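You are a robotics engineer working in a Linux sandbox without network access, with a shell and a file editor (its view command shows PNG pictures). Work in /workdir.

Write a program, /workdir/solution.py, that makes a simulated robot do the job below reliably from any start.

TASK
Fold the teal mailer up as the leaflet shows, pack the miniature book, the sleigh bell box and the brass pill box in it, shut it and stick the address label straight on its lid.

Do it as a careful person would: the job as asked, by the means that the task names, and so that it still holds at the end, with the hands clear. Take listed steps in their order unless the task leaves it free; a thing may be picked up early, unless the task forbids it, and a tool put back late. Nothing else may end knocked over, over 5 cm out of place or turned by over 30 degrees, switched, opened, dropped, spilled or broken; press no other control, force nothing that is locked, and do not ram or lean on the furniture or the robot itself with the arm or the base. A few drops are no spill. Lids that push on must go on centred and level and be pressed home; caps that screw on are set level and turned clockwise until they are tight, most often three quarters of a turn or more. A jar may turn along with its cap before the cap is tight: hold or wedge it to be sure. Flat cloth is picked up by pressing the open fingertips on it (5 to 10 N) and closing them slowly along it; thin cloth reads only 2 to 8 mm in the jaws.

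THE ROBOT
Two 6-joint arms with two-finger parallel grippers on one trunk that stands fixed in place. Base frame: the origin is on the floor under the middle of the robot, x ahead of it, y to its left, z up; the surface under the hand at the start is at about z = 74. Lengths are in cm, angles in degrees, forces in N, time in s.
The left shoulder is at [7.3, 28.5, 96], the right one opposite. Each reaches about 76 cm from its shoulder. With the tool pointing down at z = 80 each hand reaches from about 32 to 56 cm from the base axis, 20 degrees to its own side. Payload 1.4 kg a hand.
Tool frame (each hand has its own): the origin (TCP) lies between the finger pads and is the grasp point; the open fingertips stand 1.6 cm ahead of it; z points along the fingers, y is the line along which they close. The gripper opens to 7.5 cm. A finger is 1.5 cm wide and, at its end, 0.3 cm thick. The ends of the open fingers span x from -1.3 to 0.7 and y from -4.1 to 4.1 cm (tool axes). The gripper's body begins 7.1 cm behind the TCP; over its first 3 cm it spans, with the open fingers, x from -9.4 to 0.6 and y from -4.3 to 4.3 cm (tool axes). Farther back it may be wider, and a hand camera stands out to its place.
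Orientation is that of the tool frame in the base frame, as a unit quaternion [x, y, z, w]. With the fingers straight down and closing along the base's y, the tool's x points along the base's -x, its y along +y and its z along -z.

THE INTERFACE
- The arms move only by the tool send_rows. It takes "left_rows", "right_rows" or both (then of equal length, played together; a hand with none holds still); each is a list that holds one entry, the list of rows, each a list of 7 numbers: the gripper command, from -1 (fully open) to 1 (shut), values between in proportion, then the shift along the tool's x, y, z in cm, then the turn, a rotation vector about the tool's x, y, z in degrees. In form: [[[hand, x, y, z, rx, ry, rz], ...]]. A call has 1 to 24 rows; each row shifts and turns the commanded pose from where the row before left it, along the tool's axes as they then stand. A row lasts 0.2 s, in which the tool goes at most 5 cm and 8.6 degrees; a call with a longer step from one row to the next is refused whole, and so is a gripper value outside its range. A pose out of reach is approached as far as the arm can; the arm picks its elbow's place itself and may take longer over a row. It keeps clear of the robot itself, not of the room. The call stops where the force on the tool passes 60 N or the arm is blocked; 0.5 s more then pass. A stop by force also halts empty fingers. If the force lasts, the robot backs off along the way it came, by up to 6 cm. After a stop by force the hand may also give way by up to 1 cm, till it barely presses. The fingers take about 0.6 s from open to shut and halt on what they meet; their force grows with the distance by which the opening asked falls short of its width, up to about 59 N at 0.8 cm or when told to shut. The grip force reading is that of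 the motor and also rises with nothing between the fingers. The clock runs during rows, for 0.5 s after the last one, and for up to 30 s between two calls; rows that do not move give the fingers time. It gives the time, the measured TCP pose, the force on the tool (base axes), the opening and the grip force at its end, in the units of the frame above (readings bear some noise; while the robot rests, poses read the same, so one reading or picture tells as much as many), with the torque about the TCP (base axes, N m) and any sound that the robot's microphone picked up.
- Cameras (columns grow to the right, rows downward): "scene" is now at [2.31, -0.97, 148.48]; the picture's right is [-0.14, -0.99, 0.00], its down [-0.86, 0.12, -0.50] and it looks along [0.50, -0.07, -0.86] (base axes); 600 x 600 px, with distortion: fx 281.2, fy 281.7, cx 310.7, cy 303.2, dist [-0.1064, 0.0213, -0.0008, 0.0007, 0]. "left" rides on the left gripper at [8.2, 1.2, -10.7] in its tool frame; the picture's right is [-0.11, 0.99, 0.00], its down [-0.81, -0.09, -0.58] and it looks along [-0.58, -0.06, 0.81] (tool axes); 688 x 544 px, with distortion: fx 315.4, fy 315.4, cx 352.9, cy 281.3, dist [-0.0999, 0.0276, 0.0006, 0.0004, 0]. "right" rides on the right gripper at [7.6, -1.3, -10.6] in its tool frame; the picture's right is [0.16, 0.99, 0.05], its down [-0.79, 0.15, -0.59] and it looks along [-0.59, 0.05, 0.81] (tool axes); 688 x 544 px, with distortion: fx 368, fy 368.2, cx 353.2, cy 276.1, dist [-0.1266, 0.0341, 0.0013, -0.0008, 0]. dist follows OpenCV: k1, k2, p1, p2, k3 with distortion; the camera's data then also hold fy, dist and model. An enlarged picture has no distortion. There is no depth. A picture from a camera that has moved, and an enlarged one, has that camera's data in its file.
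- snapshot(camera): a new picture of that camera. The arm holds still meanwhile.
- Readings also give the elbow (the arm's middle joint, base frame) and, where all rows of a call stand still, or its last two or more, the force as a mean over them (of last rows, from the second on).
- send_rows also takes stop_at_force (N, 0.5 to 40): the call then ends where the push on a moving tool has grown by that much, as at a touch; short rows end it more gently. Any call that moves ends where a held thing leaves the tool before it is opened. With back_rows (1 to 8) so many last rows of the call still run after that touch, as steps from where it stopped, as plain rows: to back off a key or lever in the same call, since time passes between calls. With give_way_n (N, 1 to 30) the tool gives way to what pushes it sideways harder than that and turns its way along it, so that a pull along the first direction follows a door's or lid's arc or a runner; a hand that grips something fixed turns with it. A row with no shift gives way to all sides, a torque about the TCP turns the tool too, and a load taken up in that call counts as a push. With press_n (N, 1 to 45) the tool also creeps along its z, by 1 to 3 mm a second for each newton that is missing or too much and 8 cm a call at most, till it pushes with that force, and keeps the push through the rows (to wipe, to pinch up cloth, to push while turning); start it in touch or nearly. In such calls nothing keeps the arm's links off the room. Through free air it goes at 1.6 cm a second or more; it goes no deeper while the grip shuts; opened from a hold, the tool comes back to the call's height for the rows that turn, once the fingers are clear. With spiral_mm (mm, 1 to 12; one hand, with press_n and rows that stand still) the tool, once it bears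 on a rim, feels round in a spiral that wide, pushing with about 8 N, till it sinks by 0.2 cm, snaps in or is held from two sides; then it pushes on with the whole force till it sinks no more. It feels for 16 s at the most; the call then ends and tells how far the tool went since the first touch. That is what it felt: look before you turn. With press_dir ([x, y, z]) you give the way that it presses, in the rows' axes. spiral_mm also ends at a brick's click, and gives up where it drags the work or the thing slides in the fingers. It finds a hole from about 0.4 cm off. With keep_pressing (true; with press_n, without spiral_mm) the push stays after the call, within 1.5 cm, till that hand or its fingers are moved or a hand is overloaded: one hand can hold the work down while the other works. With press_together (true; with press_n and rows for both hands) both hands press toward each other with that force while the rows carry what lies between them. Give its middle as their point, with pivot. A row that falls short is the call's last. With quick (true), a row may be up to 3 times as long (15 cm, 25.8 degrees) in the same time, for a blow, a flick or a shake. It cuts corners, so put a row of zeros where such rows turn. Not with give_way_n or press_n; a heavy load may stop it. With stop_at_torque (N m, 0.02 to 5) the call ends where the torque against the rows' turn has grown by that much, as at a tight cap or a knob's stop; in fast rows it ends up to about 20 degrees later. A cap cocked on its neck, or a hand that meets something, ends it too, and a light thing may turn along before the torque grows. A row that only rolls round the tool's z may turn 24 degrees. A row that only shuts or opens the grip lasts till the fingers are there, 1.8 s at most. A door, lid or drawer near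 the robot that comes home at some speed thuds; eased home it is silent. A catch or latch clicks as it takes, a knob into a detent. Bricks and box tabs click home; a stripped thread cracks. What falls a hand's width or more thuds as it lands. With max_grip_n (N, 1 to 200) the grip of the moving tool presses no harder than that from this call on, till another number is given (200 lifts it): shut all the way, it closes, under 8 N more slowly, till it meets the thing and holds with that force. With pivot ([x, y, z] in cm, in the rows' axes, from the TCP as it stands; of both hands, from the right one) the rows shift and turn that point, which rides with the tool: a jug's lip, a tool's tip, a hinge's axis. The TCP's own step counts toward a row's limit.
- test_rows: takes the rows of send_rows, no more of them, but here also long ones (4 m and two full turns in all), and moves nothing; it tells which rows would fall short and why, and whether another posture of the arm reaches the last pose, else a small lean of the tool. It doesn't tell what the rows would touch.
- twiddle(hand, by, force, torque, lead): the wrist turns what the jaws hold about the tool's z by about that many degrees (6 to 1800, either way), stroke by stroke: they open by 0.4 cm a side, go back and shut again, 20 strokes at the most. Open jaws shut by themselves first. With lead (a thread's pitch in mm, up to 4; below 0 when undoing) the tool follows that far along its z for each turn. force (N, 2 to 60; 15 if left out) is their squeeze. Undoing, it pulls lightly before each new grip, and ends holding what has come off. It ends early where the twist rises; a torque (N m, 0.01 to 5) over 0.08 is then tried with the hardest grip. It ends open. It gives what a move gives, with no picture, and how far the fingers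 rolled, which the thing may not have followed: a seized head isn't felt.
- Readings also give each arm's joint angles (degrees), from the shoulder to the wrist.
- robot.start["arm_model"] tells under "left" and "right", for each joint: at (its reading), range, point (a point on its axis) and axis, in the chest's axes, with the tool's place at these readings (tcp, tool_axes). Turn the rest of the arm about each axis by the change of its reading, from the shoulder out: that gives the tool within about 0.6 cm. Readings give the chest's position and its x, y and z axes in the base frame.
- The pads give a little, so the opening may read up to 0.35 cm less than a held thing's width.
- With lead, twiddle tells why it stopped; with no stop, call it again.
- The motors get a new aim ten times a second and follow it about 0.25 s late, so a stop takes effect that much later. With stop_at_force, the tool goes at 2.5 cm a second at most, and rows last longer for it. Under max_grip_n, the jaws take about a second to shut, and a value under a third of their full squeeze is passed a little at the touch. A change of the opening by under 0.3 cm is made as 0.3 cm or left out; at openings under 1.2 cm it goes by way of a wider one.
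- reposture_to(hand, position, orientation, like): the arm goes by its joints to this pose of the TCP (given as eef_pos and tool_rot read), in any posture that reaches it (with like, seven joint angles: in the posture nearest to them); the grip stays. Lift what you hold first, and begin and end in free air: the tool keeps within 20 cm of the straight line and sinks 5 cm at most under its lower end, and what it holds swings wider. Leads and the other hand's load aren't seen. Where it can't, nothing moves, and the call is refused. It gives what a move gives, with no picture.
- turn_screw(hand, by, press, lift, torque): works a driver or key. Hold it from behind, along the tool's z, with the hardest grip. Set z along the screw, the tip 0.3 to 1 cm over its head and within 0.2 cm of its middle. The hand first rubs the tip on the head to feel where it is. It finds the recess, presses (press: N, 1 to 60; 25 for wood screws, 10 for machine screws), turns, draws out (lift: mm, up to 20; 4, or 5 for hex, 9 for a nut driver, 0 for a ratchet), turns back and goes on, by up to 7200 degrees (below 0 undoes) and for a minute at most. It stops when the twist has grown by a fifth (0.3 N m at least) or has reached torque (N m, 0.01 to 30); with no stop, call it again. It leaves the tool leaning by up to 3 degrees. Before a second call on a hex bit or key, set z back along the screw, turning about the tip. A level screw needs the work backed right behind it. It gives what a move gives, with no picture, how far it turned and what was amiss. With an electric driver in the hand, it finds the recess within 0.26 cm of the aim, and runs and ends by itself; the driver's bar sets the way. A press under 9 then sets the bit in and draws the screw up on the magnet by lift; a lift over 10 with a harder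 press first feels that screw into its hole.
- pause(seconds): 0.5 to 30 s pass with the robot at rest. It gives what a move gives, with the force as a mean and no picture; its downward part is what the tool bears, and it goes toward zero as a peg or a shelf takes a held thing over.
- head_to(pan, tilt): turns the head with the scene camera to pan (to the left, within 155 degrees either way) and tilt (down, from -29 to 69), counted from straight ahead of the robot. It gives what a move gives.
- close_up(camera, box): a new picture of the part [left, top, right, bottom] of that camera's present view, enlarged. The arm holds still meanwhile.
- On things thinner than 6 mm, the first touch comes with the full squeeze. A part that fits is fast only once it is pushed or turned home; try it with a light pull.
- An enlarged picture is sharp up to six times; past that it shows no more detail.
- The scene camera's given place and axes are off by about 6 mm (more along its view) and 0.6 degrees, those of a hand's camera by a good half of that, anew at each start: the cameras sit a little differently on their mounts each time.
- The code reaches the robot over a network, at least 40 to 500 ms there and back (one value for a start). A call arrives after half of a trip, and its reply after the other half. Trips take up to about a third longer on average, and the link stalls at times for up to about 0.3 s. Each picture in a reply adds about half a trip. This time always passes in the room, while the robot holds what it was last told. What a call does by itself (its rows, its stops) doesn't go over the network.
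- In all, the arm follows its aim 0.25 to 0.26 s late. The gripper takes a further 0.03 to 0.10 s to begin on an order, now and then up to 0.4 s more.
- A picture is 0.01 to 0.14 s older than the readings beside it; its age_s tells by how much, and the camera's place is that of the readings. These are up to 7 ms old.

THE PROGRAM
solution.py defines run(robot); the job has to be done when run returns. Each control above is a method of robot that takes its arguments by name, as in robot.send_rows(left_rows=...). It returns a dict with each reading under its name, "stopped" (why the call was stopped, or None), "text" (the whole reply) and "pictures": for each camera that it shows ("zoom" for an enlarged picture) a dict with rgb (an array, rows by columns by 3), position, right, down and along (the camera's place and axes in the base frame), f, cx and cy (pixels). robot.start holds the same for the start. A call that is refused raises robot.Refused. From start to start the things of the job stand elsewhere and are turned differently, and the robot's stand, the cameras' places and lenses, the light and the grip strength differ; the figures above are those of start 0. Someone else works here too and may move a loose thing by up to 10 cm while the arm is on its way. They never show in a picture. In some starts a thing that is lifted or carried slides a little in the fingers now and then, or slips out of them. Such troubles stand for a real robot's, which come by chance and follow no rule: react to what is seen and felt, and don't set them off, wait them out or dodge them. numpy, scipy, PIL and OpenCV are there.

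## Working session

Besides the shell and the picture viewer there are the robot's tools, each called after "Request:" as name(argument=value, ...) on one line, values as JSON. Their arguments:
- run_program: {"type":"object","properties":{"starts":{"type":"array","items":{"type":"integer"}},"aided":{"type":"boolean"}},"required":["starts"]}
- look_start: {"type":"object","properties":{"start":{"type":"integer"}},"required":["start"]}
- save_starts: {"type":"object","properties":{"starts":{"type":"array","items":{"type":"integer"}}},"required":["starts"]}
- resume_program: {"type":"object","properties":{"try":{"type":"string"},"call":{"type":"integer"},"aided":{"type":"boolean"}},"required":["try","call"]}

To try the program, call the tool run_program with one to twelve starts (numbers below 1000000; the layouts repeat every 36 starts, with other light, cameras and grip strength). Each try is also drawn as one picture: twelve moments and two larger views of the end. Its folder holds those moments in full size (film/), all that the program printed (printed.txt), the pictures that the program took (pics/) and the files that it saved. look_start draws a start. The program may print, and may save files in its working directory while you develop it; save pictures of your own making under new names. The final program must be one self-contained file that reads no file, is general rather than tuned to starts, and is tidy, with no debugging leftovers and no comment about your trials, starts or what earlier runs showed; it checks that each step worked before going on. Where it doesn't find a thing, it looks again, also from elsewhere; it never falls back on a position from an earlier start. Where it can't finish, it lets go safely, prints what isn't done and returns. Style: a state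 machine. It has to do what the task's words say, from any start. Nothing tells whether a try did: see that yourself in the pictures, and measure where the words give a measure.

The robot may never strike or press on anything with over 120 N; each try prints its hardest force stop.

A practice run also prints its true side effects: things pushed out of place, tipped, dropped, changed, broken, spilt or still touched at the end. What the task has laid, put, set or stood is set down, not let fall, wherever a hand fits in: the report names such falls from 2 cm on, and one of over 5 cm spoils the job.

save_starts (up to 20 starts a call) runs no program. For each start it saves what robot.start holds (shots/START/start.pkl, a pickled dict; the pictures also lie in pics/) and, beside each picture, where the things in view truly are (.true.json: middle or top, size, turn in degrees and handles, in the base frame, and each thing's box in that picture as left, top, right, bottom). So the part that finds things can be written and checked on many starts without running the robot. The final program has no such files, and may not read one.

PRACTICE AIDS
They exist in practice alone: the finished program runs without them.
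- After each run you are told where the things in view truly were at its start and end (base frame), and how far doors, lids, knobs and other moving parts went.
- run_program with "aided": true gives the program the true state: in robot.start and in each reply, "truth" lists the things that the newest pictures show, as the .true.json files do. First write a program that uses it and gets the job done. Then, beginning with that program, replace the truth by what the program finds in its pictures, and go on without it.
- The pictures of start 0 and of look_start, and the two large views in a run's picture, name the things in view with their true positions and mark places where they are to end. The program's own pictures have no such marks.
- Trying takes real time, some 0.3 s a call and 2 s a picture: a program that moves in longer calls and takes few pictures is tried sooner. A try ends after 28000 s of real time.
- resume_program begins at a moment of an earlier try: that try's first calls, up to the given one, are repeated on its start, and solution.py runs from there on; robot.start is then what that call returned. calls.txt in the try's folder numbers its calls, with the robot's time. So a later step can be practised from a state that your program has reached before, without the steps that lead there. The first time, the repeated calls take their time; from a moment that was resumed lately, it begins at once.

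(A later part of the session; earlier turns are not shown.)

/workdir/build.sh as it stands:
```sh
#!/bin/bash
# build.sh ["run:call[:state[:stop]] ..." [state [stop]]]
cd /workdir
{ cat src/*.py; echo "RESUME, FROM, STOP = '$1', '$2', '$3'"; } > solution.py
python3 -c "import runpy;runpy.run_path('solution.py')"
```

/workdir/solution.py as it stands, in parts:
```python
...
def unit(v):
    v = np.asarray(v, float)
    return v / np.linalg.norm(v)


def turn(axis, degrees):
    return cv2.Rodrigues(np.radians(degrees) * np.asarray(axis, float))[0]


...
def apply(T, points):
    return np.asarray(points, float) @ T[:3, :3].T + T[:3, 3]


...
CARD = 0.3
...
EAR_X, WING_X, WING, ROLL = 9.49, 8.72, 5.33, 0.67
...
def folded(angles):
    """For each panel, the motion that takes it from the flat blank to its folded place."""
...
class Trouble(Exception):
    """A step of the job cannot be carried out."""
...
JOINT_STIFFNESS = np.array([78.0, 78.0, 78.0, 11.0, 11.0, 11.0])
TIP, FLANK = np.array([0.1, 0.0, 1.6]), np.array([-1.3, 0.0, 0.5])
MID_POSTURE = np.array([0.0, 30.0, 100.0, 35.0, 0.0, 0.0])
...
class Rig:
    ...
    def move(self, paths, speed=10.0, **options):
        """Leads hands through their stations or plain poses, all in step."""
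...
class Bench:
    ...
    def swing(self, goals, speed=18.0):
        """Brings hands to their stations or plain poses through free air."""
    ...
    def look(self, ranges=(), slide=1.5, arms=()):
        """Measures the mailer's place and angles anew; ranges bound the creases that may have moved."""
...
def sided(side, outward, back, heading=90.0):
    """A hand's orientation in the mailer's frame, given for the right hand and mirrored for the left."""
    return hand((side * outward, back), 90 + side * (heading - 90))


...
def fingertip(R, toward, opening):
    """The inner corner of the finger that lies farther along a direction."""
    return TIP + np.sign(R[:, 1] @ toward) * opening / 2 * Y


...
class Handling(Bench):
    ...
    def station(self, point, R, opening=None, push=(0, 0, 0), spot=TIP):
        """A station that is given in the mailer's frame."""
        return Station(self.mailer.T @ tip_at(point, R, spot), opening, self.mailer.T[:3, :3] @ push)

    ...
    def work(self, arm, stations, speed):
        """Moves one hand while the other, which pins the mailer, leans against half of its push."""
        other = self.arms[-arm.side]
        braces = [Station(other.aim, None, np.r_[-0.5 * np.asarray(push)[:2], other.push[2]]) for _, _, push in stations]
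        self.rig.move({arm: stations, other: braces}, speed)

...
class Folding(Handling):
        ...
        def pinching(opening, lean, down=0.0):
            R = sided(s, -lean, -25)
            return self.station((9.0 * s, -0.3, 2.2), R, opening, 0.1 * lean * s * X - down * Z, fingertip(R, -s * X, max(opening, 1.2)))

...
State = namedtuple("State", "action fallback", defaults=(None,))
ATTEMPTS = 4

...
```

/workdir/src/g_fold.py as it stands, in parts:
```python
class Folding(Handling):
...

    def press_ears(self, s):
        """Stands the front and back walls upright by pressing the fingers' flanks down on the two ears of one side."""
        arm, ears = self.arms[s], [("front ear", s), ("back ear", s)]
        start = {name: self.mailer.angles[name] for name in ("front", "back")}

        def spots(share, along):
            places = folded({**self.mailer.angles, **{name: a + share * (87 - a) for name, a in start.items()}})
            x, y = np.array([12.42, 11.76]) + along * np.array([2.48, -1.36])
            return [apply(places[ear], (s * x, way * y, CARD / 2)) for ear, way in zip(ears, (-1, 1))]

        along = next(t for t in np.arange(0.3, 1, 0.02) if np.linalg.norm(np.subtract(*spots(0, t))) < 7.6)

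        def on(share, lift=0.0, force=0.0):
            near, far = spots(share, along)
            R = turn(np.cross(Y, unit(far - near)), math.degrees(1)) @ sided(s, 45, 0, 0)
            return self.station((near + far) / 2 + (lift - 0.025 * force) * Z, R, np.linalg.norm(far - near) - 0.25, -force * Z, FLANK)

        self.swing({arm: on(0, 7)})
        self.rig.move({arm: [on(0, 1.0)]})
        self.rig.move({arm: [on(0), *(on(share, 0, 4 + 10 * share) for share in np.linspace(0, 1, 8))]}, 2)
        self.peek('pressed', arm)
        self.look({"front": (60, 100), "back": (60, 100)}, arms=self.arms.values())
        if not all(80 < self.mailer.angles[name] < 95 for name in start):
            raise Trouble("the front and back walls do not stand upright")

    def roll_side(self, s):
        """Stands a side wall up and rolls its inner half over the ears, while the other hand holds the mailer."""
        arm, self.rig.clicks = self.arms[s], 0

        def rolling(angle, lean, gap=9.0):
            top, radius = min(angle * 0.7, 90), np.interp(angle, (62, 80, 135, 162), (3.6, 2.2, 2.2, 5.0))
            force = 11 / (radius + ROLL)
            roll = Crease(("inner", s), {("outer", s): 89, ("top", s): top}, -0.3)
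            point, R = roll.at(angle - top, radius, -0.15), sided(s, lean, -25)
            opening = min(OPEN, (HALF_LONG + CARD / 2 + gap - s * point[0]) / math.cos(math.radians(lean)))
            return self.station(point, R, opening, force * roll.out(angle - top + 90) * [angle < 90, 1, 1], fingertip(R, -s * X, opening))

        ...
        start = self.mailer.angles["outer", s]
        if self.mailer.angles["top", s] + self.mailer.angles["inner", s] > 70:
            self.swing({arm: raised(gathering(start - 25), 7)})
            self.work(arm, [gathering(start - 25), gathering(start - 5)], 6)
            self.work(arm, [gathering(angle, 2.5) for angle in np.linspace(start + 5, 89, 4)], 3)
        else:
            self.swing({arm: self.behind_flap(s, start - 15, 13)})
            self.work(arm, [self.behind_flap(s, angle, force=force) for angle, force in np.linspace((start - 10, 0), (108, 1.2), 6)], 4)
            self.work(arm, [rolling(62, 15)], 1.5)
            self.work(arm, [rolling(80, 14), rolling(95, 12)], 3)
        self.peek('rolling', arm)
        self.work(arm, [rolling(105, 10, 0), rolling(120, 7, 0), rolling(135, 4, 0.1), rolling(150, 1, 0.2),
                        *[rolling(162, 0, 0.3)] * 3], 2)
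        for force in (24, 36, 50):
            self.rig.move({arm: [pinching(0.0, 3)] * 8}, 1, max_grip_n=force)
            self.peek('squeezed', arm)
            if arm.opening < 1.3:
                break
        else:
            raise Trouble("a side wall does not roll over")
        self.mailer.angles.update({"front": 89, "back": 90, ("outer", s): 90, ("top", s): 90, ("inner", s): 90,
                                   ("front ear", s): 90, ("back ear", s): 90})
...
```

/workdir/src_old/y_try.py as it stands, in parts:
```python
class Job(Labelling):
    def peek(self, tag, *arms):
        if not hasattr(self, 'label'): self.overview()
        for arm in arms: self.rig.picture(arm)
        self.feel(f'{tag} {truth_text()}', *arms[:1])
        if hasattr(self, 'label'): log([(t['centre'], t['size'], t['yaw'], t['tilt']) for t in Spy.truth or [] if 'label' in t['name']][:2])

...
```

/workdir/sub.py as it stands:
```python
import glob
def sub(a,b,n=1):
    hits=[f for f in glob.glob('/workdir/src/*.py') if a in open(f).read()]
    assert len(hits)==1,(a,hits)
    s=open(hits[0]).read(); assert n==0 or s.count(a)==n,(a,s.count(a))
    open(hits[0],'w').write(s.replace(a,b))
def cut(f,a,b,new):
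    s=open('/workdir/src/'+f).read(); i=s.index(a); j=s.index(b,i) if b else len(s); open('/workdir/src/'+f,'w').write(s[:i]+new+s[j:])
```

```bash
cd /workdir && ./ly 094_start6 | head -120
```

```text
[336] STATE roll the right side over 
[337] LOOK [40.1 8.2] -89.1 FEl=96 BEl=94 FEr=89 BEr=94 539/606 @40.0,8.4,-89
[338] LOOK [40.1 8.2] -89.1 front=75 back=69 540/606 back:1/15 @40.0,8.4,-89
[342] pressed front=83 back=81 FEl=98 @40.0,8.4,-89 | [-7.5 0.2 6. ] [1.7 0. -14.9] 4.23
[345] LOOK [40.2 8.2] -89.2 front=83 back=81 535/632 back:10/38 @40.0,8.4,-89
[350] rolling FEl=101 BEl=98 Tr=66 Ir=11 FEr=96 Wr=6 @40.0,8.4,-89 | [10.7 -0.5 6.4] [-0.4 1.8 -6.9] 7.47
[353] squeezed FEl=102 BEl=100 Tr=69 Ir=105 Wr=6 @39.9,8.4,-89 | [9.1 0.3 3.1] [0.7 0.5 -2.7] 1.23
[357] released back=82 FEl=103 BEl=100 Tr=42 Ir=66 Wr=6 @39.9,8.4,-89 | [9.5 -2. 12. ] [-0.3 0.9 -1.6] 7.26
[369] LOOK [40.1 8.2] -89.2 Or=51 Tr=48 Ir=60 278/520 @39.9,8.4,-89
[369] clicks 0
[370] STATE make room for the right side 
[372] STATE bend the right side up 
[373] LOOK [40.1 8.2] -89.2 Or=52 Tr=46 Ir=61 404/528 @39.9,8.4,-89
[374] STATE roll the right side over 1
[375] LOOK [40.1 8.2] -89.2 FEl=95 BEl=93 FEr=111 BEr=106 399/533 FEr:3/10 BEr:1/3 @39.9,8.4,-89
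[376] LOOK [40.1 8.2] -89.2 front=81 back=80 475/539 back:1/13 @39.9,8.4,-89
[380] pressed back=84 FEl=96 @39.9,8.4,-89 | [-7.6 0.2 6. ] [2.4 0.5 -15.3] 4.71
[383] LOOK [40.1 8.2] -89.3 front=88 back=84 478/546 back:3/21 @39.9,8.4,-89
[387] rolling FEl=101 BEl=98 Tr=40 Ir=66 Wr=6 @39.9,8.4,-89 | [6.1 -0.4 7.1] [-3.3 1.1 -2.8] 7.47
[390] squeezed FEl=103 BEl=100 Tr=69 Ir=111 @39.9,8.4,-89 tilt1 | [9.4 -0.4 2.7] [0.3 1.3 -2.1] 0.87
[394] released FEl=106 BEl=103 Tr=42 Ir=66 Wr=6 @39.9,8.4,-90 | [9.5 -2.1 12. ] [-0. 0.7 -1.5] 7.26
[406] LOOK [40.1 8.3] -89.3 Or=51 Tr=47 Ir=62 273/513 @39.9,8.4,-90
[406] clicks 0
[407] STATE make room for the right side 
[409] STATE bend the right side up 
[410] LOOK [40.1 8.2] -89.3 Or=52 Tr=46 Ir=62 401/527 @39.9,8.4,-90
[411] STATE roll the right side over 2
[412] LOOK [40.1 8.2] -89.3 FEl=95 BEl=93 FEr=110 BEr=105 394/533 FEr:2/9 BEr:1/5 @39.9,8.4,-90
[413] LOOK [40.1 8.2] -89.4 front=81 back=80 479/538 back:2/13 @39.9,8.4,-90
[417] pressed back=83 FEl=97 @39.9,8.4,-90 | [-7.6 0.2 6.1] [2. 0.4 -15.4] 4.89
[420] LOOK [40.1 8.2] -89.5 front=87 back=83 483/555 back:3/21 @39.9,8.4,-90
[424] rolling FEl=99 BEl=96 Tr=41 Ir=66 Wr=6 @39.9,8.4,-90 | [6.1 -0.4 7.1] [-3.7 1.7 -3.5] 7.5
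[427] squeezed FEl=100 BEl=98 Tr=68 Ir=112 @39.9,8.4,-90 | [9.3 -0.4 2.7] [0.4 1.3 -2. ] 0.87
[431] released FEl=102 BEl=99 Tr=42 Ir=66 Wr=6 @39.9,8.4,-90 | [9.5 -2.1 12. ] [-0.3 1.1 -1.7] 7.5
[443] LOOK [40.1 8.3] -89.4 Or=52 Tr=46 Ir=63 262/506 @39.9,8.4,-90
[443] clicks 0
[444] STATE make room for the right side 
[446] STATE bend the right side up 
[447] LOOK [40.1 8.2] -89.5 Or=52 Tr=46 Ir=63 400/528 @39.9,8.4,-90
[448] STATE roll the right side over 3
[449] LOOK [40.1 8.2] -89.5 FEl=95 BEl=93 FEr=111 BEr=71 395/531 FEr:2/10 BEr:0/2 @39.9,8.4,-90
[450] LOOK [40.1 8.2] -89.5 front=81 back=80 476/535 back:1/11 @39.9,8.4,-90
[454] pressed FEl=97 @39.9,8.4,-90 | [-7.7 0.1 6. ] [2.5 0.7 -15.5] 4.68
[457] LOOK [40.1 8.2] -89.6 front=87 back=84 497/557 back:7/21 @39.9,8.4,-90
[461] rolling FEl=98 Tr=41 Ir=66 Wr=6 @39.9,8.4,-90 | [6.1 -0.4 7.1] [-3.5 1.1 -2.9] 7.5
[464] squeezed FEl=100 BEl=98 Tr=68 Ir=112 @39.9,8.4,-90 | [9.3 -0.5 2.5] [0.5 1. -1.4] 0.9
[468] released FEl=101 BEl=99 Tr=42 Ir=66 Wr=6 @39.9,8.4,-90 | [9.3 -2.1 12. ] [-0.4 1.2 -1.8] 7.26
[480] LOOK [40.1 8.3] -89.5 Or=51 Tr=46 Ir=63 250/496 @39.9,8.4,-90
[480] clicks 0
[482] END cpu 13.16
```

```bash
cd /workdir && grep -h "pressed\|squeezed" runs/073_start15/log.txt runs/073_start2/log.txt runs/086_start34/log.txt | cut -c1-150 | head -14; cat > e.py <<'EOF'
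from sub import sub,cut
cut('g_fold.py','    def press_ears(self','    def roll_side(self','''    def press_ears(self, s):
        """Stands the front and back walls upright by pressing the fingers' flanks down on the two ears of one side."""
        arm, walls = self.arms[s], ("front", "back")

        def spots(angles, along):
            places = folded({**self.mailer.angles, **dict(zip(walls, angles))})
            x, y = np.array([12.42, 11.76]) + along * np.array([2.48, -1.36])
            return [apply(places[wall + " ear", s], (s * x, way * y, CARD / 2)) for wall, way in zip(walls, (-1, 1))]

        def on(angles, force=0.0, lift=0.0):
            near, far = spots(angles, along)
            R = turn(np.cross(Y, unit(far - near)), math.degrees(1)) @ sided(s, 45, 0, 0)
            return self.station((near + far) / 2 + (lift - 0.025 * force) * Z, R, np.linalg.norm(far - near) - 0.25, -force * Z, FLANK)

        start, goal, force = np.array([self.mailer.angles[wall] for wall in walls]), np.full(2, 88.0), 16.0
        along = next((t for t in np.arange(0.3, 1, 0.02) if np.linalg.norm(np.subtract(*spots(start, t))) < 7.6), 1.0)
        self.swing({arm: on(start, lift=7)})
        self.rig.move({arm: [on(start, lift=1.0)]})
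        self.rig.move({arm: [on(start + share * (goal - start), share * force) for share in np.linspace(0, 1, 9)]}, 2)
        for _ in range(4):
            self.peek(f'pressed {force:.0f}', arm)
            self.look(dict.fromkeys(walls, (60, 100)), arms=self.arms.values())
            lack = 88 - np.array([self.mailer.angles[wall] for wall in walls])
            if not 2.5 < np.abs(lack).max() < 13:
                break
            goal, force = np.minimum(goal + 0.7 * lack, 95), min(force + 1.2 * lack.mean(), 27)
            self.rig.move({arm: [on(goal, force)] * 5}, 2)
        if np.abs(lack).max() > 7:
            raise Trouble("the front and back walls do not stand upright")

''')
sub('np.array([-1.3, 0.0, 0.5])','np.array([-1.6, 0.0, 0.9])')
sub('''            top, radius = min(angle * 0.7, 90), np.interp(angle, (62, 80, 135, 162), (3.6, 2.2, 2.2, 5.0))
            force = 11 / (radius + ROLL)
''','''            top, radius = min(angle - 12, 90), np.interp(angle, (62, 85, 100, 112, 135, 162), (3.6, 2.2, 1.0, 1.0, 2.2, 5.0))
            force = 13 / (radius + 0.3)
''')
sub('''            self.work(arm, [rolling(62, 15)], 1.5)
            self.work(arm, [rolling(80, 14), rolling(95, 12)], 3)
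        self.peek('rolling', arm)
        self.work(arm, [rolling(105, 10, 0), rolling(120, 7, 0), rolling(135, 4, 0.1), rolling(150, 1, 0.2),
                        *[rolling(162, 0, 0.3)] * 3], 2)
''','''            self.work(arm, [rolling(62, 20)], 1.5)
            self.work(arm, [rolling(75, 24), rolling(85, 27), rolling(85, 27, 0)], 3)
        self.peek('rolling', arm)
        self.work(arm, [rolling(102, 25, 0)] * 8, 2)
        self.peek('top', arm)
        self.work(arm, [rolling(112, 20, 0), rolling(123, 12, 0), rolling(135, 5, 0.1)], 2)
        self.peek('135', arm)
        self.work(arm, [rolling(150, 1, 0.2), *[rolling(162, 0, 0.3)] * 3], 2)
''')
EOF
python3 e.py; ./build.sh "093_start6:336::room_for_packing"; python3 all.py "6,30,34" "side over"; sed -i 's/^ATTEMPTS = 4/ATTEMPTS = 2/' solution.py
```

```text
[219] pressed Or=39 Tr=18 Ir=4 @42.4,0.2,-92 | [-9.3 -0.1  5.4] [  0.4  -0.3 -14. ] 4.44
[229] squeezed Ir=77 @42.5,0.3,-92 tilt1 | [8.7 0.2 2.6] [ 1.8  0.9 -0.9] 2.07
[231] squeezed Tr=69 Ir=111 @42.5,0.4,-92 tilt1 | [9.  0.3 2.8] [ 1.3  1.6 -2.3] 1.34
[233] squeezed Tr=70 Ir=110 @42.5,0.4,-92 | [9.3 0.2 2.6] [ 0.7  0.8 -1.3] 0.87
[277] squeezed Il=72 @41.5,-5.3,-90 | [-8.6  0.1  2.6] [-2.  -0.3  0. ] 2.12
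[279] squeezed Il=77 @41.5,-5.3,-90 | [-8.7  0.1  2.6] [-2.  -0.3  0. ] 1.99
[281] squeezed Tl=71 Il=110 @41.5,-5.3,-90 | [-9.3  0.1  2.6] [-0.6  0.  -1. ] 0.88
[288] pressed FEl=107 BEl=98 Or=39 Tr=17 Ir=3 @39.5,-3.7,-94 | [-8.7 -0.1  5.5] [ -0.3  -0.1 -14.4] 4.37
[298] squeezed FEl=115 BEl=106 Tr=71 Ir=109 @39.5,-3.5,-95 | [ 9.4 -0.1  2.3] [ 0.9  0.4 -0.3] 0.9
[342] squeezed Tl=69 Il=111 @39.9,-10.8,-90 | [-9.3 -0.2  2.6] [-0.6  0.2 -1. ] 0.9
[640] pressed FEl=61 BEl=69 Or=42 Ir=19 @43.0,-12.1,-92 tilt1 | [-11.3  -0.5   4.6] [  2.1  -0.2 -13.9] 3.4
[650] squeezed FEl=58 BEl=66 Tr=60 Ir=120 @43.1,-12.1,-92 | [9.5 0.2 2.3] [-0.5 -2.   1.7] 0.92
6 (40,6,-90) (40,6,-90) (40,6,-90) (40,8,-90) (40,1,-90) (40,4,-90) (40,4,-90) (40,4,-90)
30 (44,13,-90) (44,13,-90) (44,13,-90) (43,15,-90) (43,3,-90) (43,10,-90) (43,5,-90) (43,5,-90)
34 (40,-12,-90) (40,-12,-90) (40,-12,-90) (40,-12,-90) (40,-23,-90) (40,-7,-90) (40,-7,-90) (42,0,-103)
   box to the label: card=-1.3(Rbody/lid:1208)
```

Request:
resume_program(try="093_start6", call=336, aided=true)

```text
start 6: the program ran to its end; ended at 830 s after 95 calls; force stops 0; side effects: none; picture: runs/095_start6/film.png
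truly, at the start (base frame, cm): teal mailer middle [43.9, 19.7, 73.3], turned 171.0 degrees; miniature book middle [31.1, -23.9, 74.6], turned 177.0 degrees; teal mailer inside top [43.8, 19.3, 73.4], turned 171.0 degrees; sleigh bell box middle [46.6, -26.5, 74.8], turned 81.0 degrees; brass pill box middle [38.7, -23.4, 74.7], turned -108.0 degrees; address label middle [37.2, 44.4, 80.6], turned -67.0 degrees; teal mailer right back ear middle [30.5, 12.8, 73.3], turned to 0.0 degrees (shut 90.0, open 0.0); teal mailer right outer wall middle [31.1, 21.8, 73.3], turned to -0.0 degrees (shut 90.0, open 0.0); teal mailer right wall top middle [27.6, 22.4, 73.3], turned to -0.0 degrees (shut 90.0, open 0.0); teal mailer right inner wall middle [24.3, 22.9, 73.3], turned to 0.0 degrees (shut 90.0, open 0.0); teal mailer right lid wing middle [30.1, 3.7, 73.3], turned to 0.0 degrees (shut 90.0, open 0.0); teal mailer back wall middle [42.4, 10.7, 73.3], turned to -0.0 degrees (shut 90.0, open 0.0); teal mailer right front ear middle [33.4, 30.4, 73.3], turned to -0.0 degrees (shut 90.0, open 0.0); order tray middle [38.2, -26.2, 73.8], turned -101.0 degrees; teal mailer lid middle [41.0, 2.0, 73.3], turned to -0.0 degrees (shut 90.0, open 0.0); teal mailer front wall middle [45.4, 28.6, 73.3], turned to 0.0 degrees (shut 90.0, open 0.0)
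truly, at the end (base frame, cm): teal mailer middle [40.0, 8.4, 73.3], turned -90.0 degrees; miniature book middle [31.1, -23.9, 74.6], turned 177.0 degrees; teal mailer inside top [40.4, 8.4, 73.4], turned -90.0 degrees; sleigh bell box middle [46.6, -26.5, 74.8], turned 81.0 degrees; brass pill box middle [38.7, -23.4, 74.7], turned -108.0 degrees; address label middle [37.2, 44.4, 80.6], turned -67.0 degrees; label feeder middle [40.6, 45.9, 76.9], turned -67.0 degrees; teal mailer left inner wall middle [39.8, 28.3, 73.5], turned to 0.3 degrees (shut 90.0, open 0.0); order tray middle [38.2, -26.2, 73.8], turned -101.0 degrees; teal mailer left lid wing middle [48.1, 19.5, 85.2], turned to 0.2 degrees (shut 90.0, open 0.0); teal mailer left wall top middle [39.8, 24.9, 73.4], turned to 0.4 degrees (shut 90.0, open 0.0); mailing carton right flap middle [61.1, 49.6, 82.5], turned to 5.0 degrees (shut -90.0, open 60.0); teal mailer left front ear middle [36.1, 17.6, 76.7], turned to 95.1 degrees (shut 90.0, open 0.0); mailing carton back flap middle [62.7, 39.1, 82.9], turned to 4.0 degrees (shut -90.0, open 60.0); teal mailer left outer wall middle [39.9, 21.4, 73.3], turned to 0.7 degrees (shut 90.0, open 0.0); teal mailer left back ear middle [43.8, 17.8, 76.8], turned to 93.3 degrees (shut 90.0, open 0.0)
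truly, parts that move: teal mailer right back ear turns from 90 (shut) to 0 (open) degrees: 0 at the start, 0 to 119.5 on the way, 93.5 at the end; teal mailer right outer wall turns from 90 (shut) to 0 (open) degrees: -0 at the start, -0 to 90.5 on the way, 51.8 at the end; teal mailer right wall top turns from 90 (shut) to 0 (open) degrees: -0 at the start, -0 to 93.5 on the way, 44.4 at the end; teal mailer right inner wall turns from 90 (shut) to 0 (open) degrees: 0 at the start, 0 to 118.8 on the way, 68.8 at the end; teal mailer right lid wing turns from 90 (shut) to 0 (open) degrees: 0 at the start, 0 to 5.6 on the way, 5.5 at the end; teal mailer back wall turns from 90 (shut) to 0 (open) degrees: -0 at the start, -0 to 87.2 on the way, 79.3 at the end; teal mailer right front ear turns from 90 (shut) to 0 (open) degrees: -0 at the start, -0 to 116.5 on the way, 88.2 at the end; teal mailer lid turns from 90 (shut) to 0 (open) degrees: -0 at the start, -0.9 to 0.2 on the way, -0.7 at the end
Not done: roll the right side over
```

```bash
cd /workdir && ./ly 095_start6 | head -70
```

```text
[336] STATE roll the right side over 
[337] LOOK [40.1 8.2] -89.1 FEl=96 BEl=94 FEr=89 BEr=94 539/606 @40.0,8.4,-89
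[338] LOOK [40.1 8.2] -89.1 front=75 back=70 538/606 back:1/15 @40.0,8.4,-89
[342] pressed 16 front=83 back=78 FEl=97 @40.0,8.4,-89 | [-7.7 -0. 5.9] [1.8 0.5 -16.2] 4.05
[345] LOOK [40.2 8.2] -89.2 front=83 back=79 559/660 back:13/42 @40.0,8.4,-89
[347] pressed 24 FEl=100 BEl=97 @40.0,8.4,-89 | [-7.6 -0.3 5.5] [1.9 0.9 -25.4] 3.0
[350] LOOK [40.2 8.2] -89.2 front=87 back=86 514/602 back:14/43 @40.0,8.4,-89
[355] rolling FEl=103 BEl=99 Or=84 Ir=8 Wr=6 @40.0,8.4,-89 | [9.2 -0.9 5.7] [-1.6 1.1 -5.6] 3.21
[356] TEXT ['stopped in row 5 (right hand): the held thing left the tool; the commanded pose is now the measured one']
[358] top Tr=83 Ir=14 Wr=6 @40.0,8.4,-89 | [9.5 -0.4 6. ] [-1.9 0.8 -11.3] 1.98
[360] 135 Tr=79 Ir=40 Wr=6 @40.0,8.4,-89 | [8.4 -0. 5.6] [-0.4 0.8 -6. ] 2.61
[363] squeezed Tr=70 Ir=103 @40.0,8.4,-89 tilt1 | [9. -0.1 2. ] [1.5 -0.7 1.9] 1.47
[365] squeezed Tr=69 Ir=111 @40.0,8.4,-89 tilt1 | [9.4 -0.1 2.1] [0.5 -0.6 1.3] 0.87
[369] released Or=52 Tr=50 Ir=64 Wr=6 @39.9,8.4,-89 | [9.8 -2.3 10.9] [-0.4 -0.1 2. ] 7.5
[383] LOOK [40.1 8.3] -89.4 Or=51 Tr=47 Ir=65 245/499 @40.0,8.4,-89
[383] clicks 0
[384] STATE make room for the right side 
[386] STATE bend the right side up 
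[387] LOOK [40.1 8.3] -89.4 Or=51 Tr=47 Ir=64 252/504 @40.0,8.4,-89
[388] STATE roll the right side over 1
[389] LOOK [40.1 8.3] -89.3 FEl=92 BEl=91 FEr=110 BEr=107 275/515 FEr:2/8 @40.0,8.4,-89
[390] LOOK [40.1 8.2] -89.3 front=81 back=80 481/540 back:0/13 @40.0,8.4,-89
[394] pressed 16 back=82 @40.0,8.4,-89 | [-7.9 0.1 6. ] [1.2 0.1 -15.9] 4.71
[397] LOOK [40.1 8.2] -89.4 front=87 back=83 493/564 back:3/22 @40.0,8.4,-89
[399] pressed 20 @40.0,8.4,-89 | [-7.9 -0.2 5.8] [1.8 0.7 -20.8] 4.29
[402] LOOK [40.2 8.2] -89.5 front=87 back=87 482/540 @40.0,8.4,-89
[406] rolling Tr=45 Ir=65 Wr=6 @40.0,8.4,-89 | [6.1 -0.3 6.6] [-2.1 -0.4 -0.2] 7.5
[408] top FEl=96 Tr=40 Ir=119 @40.0,8.4,-90 | [9.3 -1.6 4.2] [5. -2.3 -1.2] 1.77
[410] 135 FEl=97 Tr=60 Ir=97 @40.0,8.4,-90 | [9.2 -1.5 3.8] [1.4 0.2 0.1] 2.49
[413] squeezed FEl=97 Tr=69 Ir=111 @40.0,8.4,-90 | [9.4 -0.4 2. ] [0.8 -0.1 1.2] 0.9
[417] released FEl=99 BEl=97 Or=52 Tr=47 Ir=69 Wr=6 @40.0,8.4,-90 | [9.4 -2.1 11.4] [0.2 -0.2 0.8] 7.5
[429] LOOK [40.1 8.2] -89.3 Or=52 Tr=46 Ir=70 255/505 @40.0,8.4,-90
[429] clicks 0
[431] END cpu 8.05
```

```bash
cd /workdir && for r in "073_start15 233 250" "073_start15 281 298" "073_start2 298 314" "073_start2 342 358"; do ./lx $r 140 | grep -v "STATE"; done; grep -l "click, click" runs/0[3-7]*/log.txt | tr '\n' ' '; grep -n "pinching(0.0, 6" -B22 -A8 src_bak_086/g_fold.py | tail -12
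```

```text
[233] squeezed Tr=70 Ir=110 @42.5,0.4,-92 | [9.3 0.2 2.6] [0.7 0.8 -1.3] 0.87
[243] TEXT ['heard: click, click']
[246] LOOK [41.3 -0.1] -92.1 Or=91 Tr=56 Ir=76 422/464 Or:0/2 Ir:0/2 @41.7,-0.3,-93
[246] clicks 2
[248] goal [41.28 -5.29] -90.0
[281] squeezed Tl=71 Il=110 @41.5,-5.3,-90 | [-9.3 0.1 2.6] [-0.6 0. -1. ] 0.88
[285] TEXT ['heard: click, click']
[294] LOOK [40.7 -4. ] -89.3 Ol=90 Tl=6 Il=108 385/436 Ol:1/4 @41.1,-4.2,-90
[294] clicks 2
[296] goal [40.7 -3.97] -90.0
[298] squeezed FEl=115 BEl=106 Tr=71 Ir=109 @39.5,-3.5,-95 | [9.4 -0.1 2.3] [0.9 0.4 -0.3] 0.9
[299] TEXT ['the left forearm leant on something, up to 7 N']
[302] TEXT ['heard: click, click']
[311] LOOK [39. -5.2] -94.2 Or=91 Tr=1 Ir=64 446/499 Or:1/3 @38.6,-4.5,-94
[311] clicks 2
[313] goal [40.5 -11.56] -90.0
[342] squeezed Tl=69 Il=111 @39.9,-10.8,-90 | [-9.3 -0.2 2.6] [-0.6 0.2 -1. ] 0.9
[346] TEXT ['heard: click, click']
[355] LOOK [40.4 -10.6] -89.4 Ol=89 Tl=12 Il=104 375/438 Ol:0/2 Tl:0/1 @40.0,-9.9,-89
[355] clicks 2
[357] goal [40.5 -5. ] -90.0
runs/037_start15/log.txt runs/038_start15/log.txt runs/073_start15/log.txt runs/073_start2/log.txt 190-        self.mailer.angles.update({"front": 89, "back": 90, ("outer", s): 90, ("top", s): 90, ("inner", s): 90,
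191-                                   ("front ear", s): 90, ("back ear", s): 90})
192-        self.withdraw(-s)
193:        self.rig.move({arm: [pinching(0.0, 6, 7)] * 6 + [pinching(0.0, 9, 7)] * 6}, 2)
194-        self.rig.move({arm: [pinching(1.4, 9, 7)] * 3}, 2)
195-        self.rig.move({arm: [pinching(1.7, 9, 4)] * 2 + [pinching(2.2, 8), self.on_wall(s, 5.0, 2.0), self.on_wall(s, 5.0, 9)]}, 5, max_grip_n=200)
196-        self.withdraw(s)
197-
198-    def curled(self, s):
199-        return self.mailer.angles["top", s] + self.mailer.angles["inner", s] > 70
200-
201-    def first_side(self):
```

```bash
cd /workdir && cat > e.py <<'EOF'
from sub import sub,cut
sub('''        self.rig.move({arm: [pinching(0.0, 6, 7)] * 6 + [pinching(0.0, 9, 7)] * 6}, 2)
        self.rig.move({arm: [pinching(1.4, 9, 7)] * 3}, 2)
        self.rig.move({arm: [pinching(1.7, 9, 4)] * 2 + [pinching(2.2, 8), self''','''        for force in (12, 7, 4, 2, 1):
            self.rig.move({arm: [pinching(0.0, 3, 5)] * 6}, 2, max_grip_n=force)
            self.peek(f'eased {force}', arm)
        self.rig.move({arm: [pinching(1.3, 3, 4)] * 3}, 2)
        self.peek(f'opened', arm)
        self.rig.move({arm: [pinching(1.7, 3, 2)] * 2 + [pinching(2.2, 3), self''')
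sub("if abs(v - 90) > 6 or k in ('lid', 'tuck') or k[0] == 'wing'}","if abs(v - 90) > (25 if 'ear' in k[0] else 4) or k in ('lid', 'tuck') or k[0] == 'wing'}")
EOF
python3 e.py; ./build.sh "093_start6:336::room_for_packing"; sed -i 's/^ATTEMPTS = 4/ATTEMPTS = 1/' solution.py
```

```text
(no output)
```

Request:
resume_program(try="093_start6", call=336, aided=true)

```text
start 6: the program ran to its end; ended at 726 s after 36 calls; force stops 0; side effects: none; picture: runs/096_start6/film.png
truly, at the start (base frame, cm): teal mailer middle [43.9, 19.7, 73.3], turned 171.0 degrees; miniature book middle [31.1, -23.9, 74.6], turned 177.0 degrees; teal mailer inside top [43.8, 19.3, 73.4], turned 171.0 degrees; sleigh bell box middle [46.6, -26.5, 74.8], turned 81.0 degrees; brass pill box middle [38.7, -23.4, 74.7], turned -108.0 degrees; address label middle [37.2, 44.4, 80.6], turned -67.0 degrees; teal mailer right back ear middle [30.5, 12.8, 73.3], turned to 0.0 degrees (shut 90.0, open 0.0); teal mailer right outer wall middle [31.1, 21.8, 73.3], turned to -0.0 degrees (shut 90.0, open 0.0); teal mailer right wall top middle [27.6, 22.4, 73.3], turned to -0.0 degrees (shut 90.0, open 0.0); teal mailer right inner wall middle [24.3, 22.9, 73.3], turned to 0.0 degrees (shut 90.0, open 0.0); teal mailer right lid wing middle [30.1, 3.7, 73.3], turned to 0.0 degrees (shut 90.0, open 0.0); teal mailer back wall middle [42.4, 10.7, 73.3], turned to -0.0 degrees (shut 90.0, open 0.0); teal mailer right front ear middle [33.4, 30.4, 73.3], turned to -0.0 degrees (shut 90.0, open 0.0); order tray middle [38.2, -26.2, 73.8], turned -101.0 degrees; teal mailer lid middle [41.0, 2.0, 73.3], turned to -0.0 degrees (shut 90.0, open 0.0); teal mailer front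 wall middle [45.4, 28.6, 73.3], turned to 0.0 degrees (shut 90.0, open 0.0)
truly, at the end (base frame, cm): teal mailer middle [40.0, 8.4, 73.3], turned -89.0 degrees; miniature book middle [31.1, -23.9, 74.6], turned 177.0 degrees; teal mailer inside top [40.4, 8.4, 73.4], turned -89.0 degrees; sleigh bell box middle [46.6, -26.5, 74.8], turned 81.0 degrees; brass pill box middle [38.7, -23.4, 74.7], turned -108.0 degrees; address label middle [37.2, 44.4, 80.6], turned -67.0 degrees; label feeder middle [40.6, 45.9, 76.9], turned -67.0 degrees; teal mailer left inner wall middle [39.7, 28.4, 73.5], turned to 0.3 degrees (shut 90.0, open 0.0); order tray middle [38.2, -26.2, 73.8], turned -101.0 degrees; teal mailer left lid wing middle [48.1, 19.6, 85.2], turned to 0.2 degrees (shut 90.0, open 0.0); teal mailer left wall top middle [39.8, 24.9, 73.4], turned to 0.4 degrees (shut 90.0, open 0.0); mailing carton right flap middle [61.1, 49.6, 82.5], turned to 5.0 degrees (shut -90.0, open 60.0); teal mailer left front ear middle [36.0, 17.6, 76.7], turned to 95.2 degrees (shut 90.0, open 0.0); mailing carton back flap middle [62.7, 39.1, 82.9], turned to 4.0 degrees (shut -90.0, open 60.0); teal mailer left outer wall middle [39.8, 21.4, 73.3], turned to 0.7 degrees (shut 90.0, open 0.0); teal mailer left back ear middle [43.7, 17.8, 76.8], turned to 93.3 degrees (shut 90.0, open 0.0)
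truly, parts that move: teal mailer right back ear turns from 90 (shut) to 0 (open) degrees: 0 at the start, 0 to 106.4 on the way, 90.7 at the end; teal mailer right outer wall turns from 90 (shut) to 0 (open) degrees: -0 at the start, -0 to 90.4 on the way, 51.7 at the end; teal mailer right wall top turns from 90 (shut) to 0 (open) degrees: -0 at the start, -0 to 98.2 on the way, 52.8 at the end; teal mailer right inner wall turns from 90 (shut) to 0 (open) degrees: 0 at the start, 0 to 75.8 on the way, 42.7 at the end; teal mailer right lid wing turns from 90 (shut) to 0 (open) degrees: 0 at the start, 0 to 5.6 on the way, 5.6 at the end; teal mailer back wall turns from 90 (shut) to 0 (open) degrees: -0 at the start, -0 to 88.1 on the way, 79.3 at the end; teal mailer right front ear turns from 90 (shut) to 0 (open) degrees: -0 at the start, -0 to 90.5 on the way, 88.1 at the end; teal mailer lid turns from 90 (shut) to 0 (open) degrees: -0 at the start, -0.9 to 0.2 on the way, -0.9 at the end
Trouble trying to roll the right side over: a side wall does not roll over
Not done: roll the right side over
```

```bash
cd /workdir && ./ly 096_start6 355 | head -70
```

```text
[355] rolling Or=82 Ir=8 Wr=6 @40.0,8.4,-89 | [9.3 -0.9 5.8] [-2.6 1.3 -6.6] 3.21
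[357] top Or=83 Ir=21 Wr=6 @40.0,8.4,-89 | [9.5 -0.9 5.8] [-1.6 1.8 -12. ] 2.01
[359] 135 Ir=19 Wr=6 @40.0,8.4,-89 | [8.7 -0.6 6. ] [-1.3 3.1 -9.8] 2.61
[362] squeezed Ir=69 @40.0,8.4,-89 | [8.7 0. 2.9] [1.5 1. -1.6] 2.13
[364] squeezed Ir=71 @40.0,8.4,-89 | [8.7 0. 2.8] [1.7 0.9 -1.5] 2.07
[366] squeezed Ir=76 @40.0,8.4,-89 | [8.7 0. 2.8] [1.6 0.9 -1.5] 1.95
[366] TROUBLE ['first_side:1548', 'roll_side:1532'] a side wall does not roll over
[372] END cpu 3.01
```

```bash
cd /workdir && cat > e.py <<'EOF'
from sub import sub,cut
sub("np.interp(angle, (62, 85, 100, 112, 135, 162), (3.6, 2.2, 1.0, 1.0, 2.2, 5.0))","np.interp(angle, (62, 85, 102, 135, 150), (3.6, 2.2, 1.6, 2.5, 4.2))")
sub('''        self.work(arm, [rolling(102, 25, 0)] * 8, 2)
        self.peek('top', arm)
        self.work(arm, [rolling(112, 20, 0), rolling(123, 12, 0), rolling(135, 5, 0.1)], 2)
        self.peek('135', arm)
        self.work(arm, [rolling(150, 1, 0.2), *[rolling(162, 0, 0.3)] * 3], 2)
        for force in (24, 36, 50):
            self.rig.move({arm: [pinching(0.0, 3)] * 8}, 1, max_grip_n=force)
''','''        self.work(arm, [rolling(102, 24, 0), rolling(118, 15, 0), rolling(135, 6, 0.1)], 2)
        self.peek('135', arm)
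        self.work(arm, [rolling(150, 1, 0.2), *[pinching(3.6, 0, 2.5)] * 3], 2)
        self.peek('low', arm)
        for force in (16, 24, 36, 60):
            self.rig.move({arm: [pinching(0.0, 2, 1)] * 8}, 1, max_grip_n=force)
''')
sub("(9.0 * s, -0.3, 2.2), R, opening, 0.1 * lean * s * X - down * Z, fingertip(R, -s * X, max(opening, 1.2)))","(10.1 * s, -0.3, 1.1), R, opening, 0.1 * lean * s * X - down * Z, fingertip(R, s * X, max(opening, 1.1)))")
sub("if arm.opening < 1.3:","if arm.opening < 1.15:")
sub("pinching(0.0, 3, 5)] * 6","pinching(0.0, 3, 2)] * 6")
sub("pinching(1.3, 3, 4)","pinching(1.3, 3, 2)")
EOF
python3 e.py; ./build.sh "093_start6:336::room_for_packing"; sed -i 's/^ATTEMPTS = 4/ATTEMPTS = 1/' solution.py
```

```text
(no output)
```

Request:
resume_program(try="093_start6", call=336, aided=true)

```text
start 6: the program ran to its end; ended at 903 s after 124 calls; force stops 0; side effects: none; picture: runs/097_start6/film.png
truly, at the start (base frame, cm): teal mailer middle [43.9, 19.7, 73.3], turned 171.0 degrees; miniature book middle [31.1, -23.9, 74.6], turned 177.0 degrees; teal mailer inside top [43.8, 19.3, 73.4], turned 171.0 degrees; sleigh bell box middle [46.6, -26.5, 74.8], turned 81.0 degrees; brass pill box middle [38.7, -23.4, 74.7], turned -108.0 degrees; address label middle [37.2, 44.4, 80.6], turned -67.0 degrees; teal mailer right back ear middle [30.5, 12.8, 73.3], turned to 0.0 degrees (shut 90.0, open 0.0); teal mailer right outer wall middle [31.1, 21.8, 73.3], turned to -0.0 degrees (shut 90.0, open 0.0); teal mailer right wall top middle [27.6, 22.4, 73.3], turned to -0.0 degrees (shut 90.0, open 0.0); teal mailer right inner wall middle [24.3, 22.9, 73.3], turned to 0.0 degrees (shut 90.0, open 0.0); teal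 mailer right lid wing middle [30.1, 3.7, 73.3], turned to 0.0 degrees (shut 90.0, open 0.0); teal mailer back wall middle [42.4, 10.7, 73.3], turned to -0.0 degrees (shut 90.0, open 0.0); teal mailer right front ear middle [33.4, 30.4, 73.3], turned to -0.0 degrees (shut 90.0, open 0.0); order tray middle [38.2, -26.2, 73.8], turned -101.0 degrees; teal mailer lid middle [41.0, 2.0, 73.3], turned to -0.0 degrees (shut 90.0, open 0.0); teal mailer front wall middle [45.4, 28.6, 73.3], turned to 0.0 degrees (shut 90.0, open 0.0)
truly, at the end (base frame, cm): teal mailer middle [39.3, 0.3, 73.3], turned -89.0 degrees; miniature book middle [31.1, -23.9, 74.6], turned 177.0 degrees; teal mailer inside top [39.7, 0.3, 73.4], turned -89.0 degrees; sleigh bell box middle [46.6, -26.5, 74.8], turned 81.0 degrees; brass pill box middle [38.7, -23.4, 74.7], turned -108.0 degrees; address label middle [37.2, 44.4, 80.6], turned -67.0 degrees; label feeder middle [40.6, 45.9, 76.9], turned -67.0 degrees; order tray middle [38.2, -26.2, 73.8], turned -101.0 degrees; mailing carton right flap middle [61.1, 49.6, 82.5], turned to 5.0 degrees (shut -90.0, open 60.0); mailing carton back flap middle [62.7, 39.1, 82.9], turned to 4.0 degrees (shut -90.0, open 60.0); teal mailer left lid wing middle [45.2, 11.4, 85.4], turned to 0.2 degrees (shut 90.0, open 0.0); teal mailer right lid wing middle [45.2, -10.6, 85.4], turned to 5.5 degrees (shut 90.0, open 0.0)
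truly, parts that move: teal mailer right back ear turns from 90 (shut) to 0 (open) degrees: 0 at the start, 0 to 112.4 on the way, 89.5 at the end; teal mailer right outer wall turns from 90 (shut) to 0 (open) degrees: -0 at the start, -0 to 90.4 on the way, 89.6 at the end; teal mailer right wall top turns from 90 (shut) to 0 (open) degrees: -0 at the start, -0 to 97.8 on the way, 92.4 at the end; teal mailer right inner wall turns from 90 (shut) to 0 (open) degrees: 0 at the start, 0 to 110 on the way, 86.9 at the end; teal mailer right lid wing turns from 90 (shut) to 0 (open) degrees: 0 at the start, 0 to 5.6 on the way, 5.5 at the end; teal mailer back wall turns from 90 (shut) to 0 (open) degrees: -0 at the start, -0 to 89.4 on the way, 89.4 at the end; teal mailer right front ear turns from 90 (shut) to 0 (open) degrees: -0 at the start, -0 to 90.1 on the way, 89.5 at the end; teal mailer lid turns from 90 (shut) to 0 (open) degrees: -0 at the start, -0.8 to 0.2 on the way, -0.4 at the end
```

```bash
cd /workdir && ./ly 097_start6 355 | head -70
```

```text
[355] rolling Or=80 Tr=94 Ir=9 Wr=6 @40.0,8.4,-89 | [9.4 -0.8 5.8] [-2.2 1.2 -6.3] 3.21
[357] 135 Ir=11 Wr=6 @40.0,8.4,-89 | [8.6 -0.8 6. ] [-1.8 4. -11. ] 2.67
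[359] low Tr=98 Ir=58 @40.0,8.4,-89 | [8.3 -0.5 0.9] [-0. -0.1 -1.9] 3.72
[361] squeezed Ir=75 @40.0,8.4,-89 | [8.7 -0.5 1. ] [2.2 -0. 0.3] 2.55
[363] squeezed Tr=70 Ir=110 @40.0,8.4,-89 | [9.4 -0.6 1.1] [1.1 0.6 -1.2] 0.87
[365] eased 12 Tr=70 Ir=110 @40.0,8.4,-89 | [9.4 -0.6 1. ] [1.3 0.9 -2. ] 0.9
[367] eased 7 Tr=70 Ir=110 @40.0,8.4,-89 | [9.4 -0.6 1. ] [1.3 1. -1.9] 0.93
[369] eased 4 Tr=71 Ir=110 @39.9,8.4,-89 | [9.4 -0.6 1. ] [1.3 1. -1.9] 0.93
[371] eased 2 Tr=71 Ir=109 @39.9,8.4,-89 | [9.4 -0.6 1. ] [1.3 1. -1.8] 0.93
[373] eased 1 Tr=71 Ir=109 @39.9,8.4,-89 | [9.3 -0.7 1. ] [1.2 0.9 -1.9] 0.96
[375] opened Tr=75 Ir=105 @39.9,8.4,-89 | [9.5 -0.8 0.9] [0.4 1.1 -2.2] 1.35
[377] released Tr=76 Ir=103 Wr=6 @39.9,8.4,-89 | [9.6 -2.1 11.9] [-0.1 0.7 -1.5] 7.26
[384] TEXT ['heard: click, click']
[387] LOOK [40.2 8.2] -89.2 Or=90 Tr=52 Ir=92 413/478 Or:0/2 Ir:0/1 @39.9,8.4,-89
[387] clicks 2
[388] STATE make room for the left side 
[398] STATE bend the left side up 
[399] LOOK [40.1 1.1] -89.1 Ol=-2 Tl=1 Il=4 403/478 @39.9,1.3,-89
[405] under @39.5,1.2,-89 tilt4 | [-22. -0.5 1.1] [1.8 1. -1.9] 0.0
[408] bent Ol=84 Tl=7 Il=6 @39.3,0.4,-90 | [-9.3 -0.2 10.7] [1.2 0.5 -1.1] 0.0
[413] LOOK [39.5 0.2] -89.5 Ol=37 Tl=11 Il=-5 424/487 @39.3,0.4,-90
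[414] STATE roll the left side over 
[423] rolling Ol=82 Tl=94 Il=8 @39.3,0.3,-89 | [-9.3 -0.5 5.8] [0.5 0.1 -4.5] 3.18
[425] 135 Tl=79 Il=38 @39.3,0.3,-89 | [-8.5 -0.4 5.7] [0.7 2.8 -10.1] 2.58
[427] low Tl=98 Il=55 @39.3,0.3,-89 | [-8.1 -0.1 1.4] [-0.5 0.2 -3.4] 3.57
[429] squeezed Il=69 @39.3,0.3,-89 | [-8.5 -0.1 1.3] [-1.6 -0.1 -0.5] 2.61
[431] squeezed Tl=85 Il=80 @39.3,0.3,-89 | [-8.6 -0.1 1.3] [-2.3 0.1 -0.4] 2.31
[433] squeezed Tl=70 Il=104 @39.3,0.3,-89 | [-9.1 -0.1 1.4] [-1.6 0.5 -1.5] 1.41
[435] squeezed Tl=70 Il=110 @39.3,0.3,-89 | [-9.3 -0.2 1.4] [-1. 0.3 -1.9] 0.84
[437] eased 12 Tl=70 Il=110 @39.3,0.3,-89 | [-9.4 -0. 1.3] [-1.1 0.5 -3. ] 0.9
[439] eased 7 Tl=71 Il=110 @39.3,0.3,-89 | [-9.4 -0.1 1.3] [-0.6 0.6 -3.2] 0.93
[441] eased 4 Tl=71 Il=109 @39.3,0.3,-89 | [-9.4 -0.1 1.3] [-0.6 0.6 -3.2] 0.93
[443] eased 2 Tl=71 Il=109 @39.3,0.3,-89 | [-9.4 -0.1 1.3] [-0.6 0.6 -3.2] 0.96
[445] eased 1 Tl=72 Il=108 @39.3,0.3,-89 | [-9.4 -0.1 1.3] [-0.5 0.2 -2.8] 0.96
[447] opened Tl=75 Il=105 @39.3,0.3,-89 | [-9.6 -0.4 0.9] [-0.4 0.1 -1.1] 1.29
[449] released Tl=76 Il=104 @39.3,0.3,-89 | [-9.6 -1.9 11.8] [-0. 0.2 -0.7] 7.29
[456] TEXT ['heard: click, click']
[459] LOOK [39.5 0.2] -89.3 Ol=90 Tl=10 Il=108 367/404 Tl:0/1 @39.3,0.3,-89
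[459] clicks 2
[460] END cpu 7.12
```

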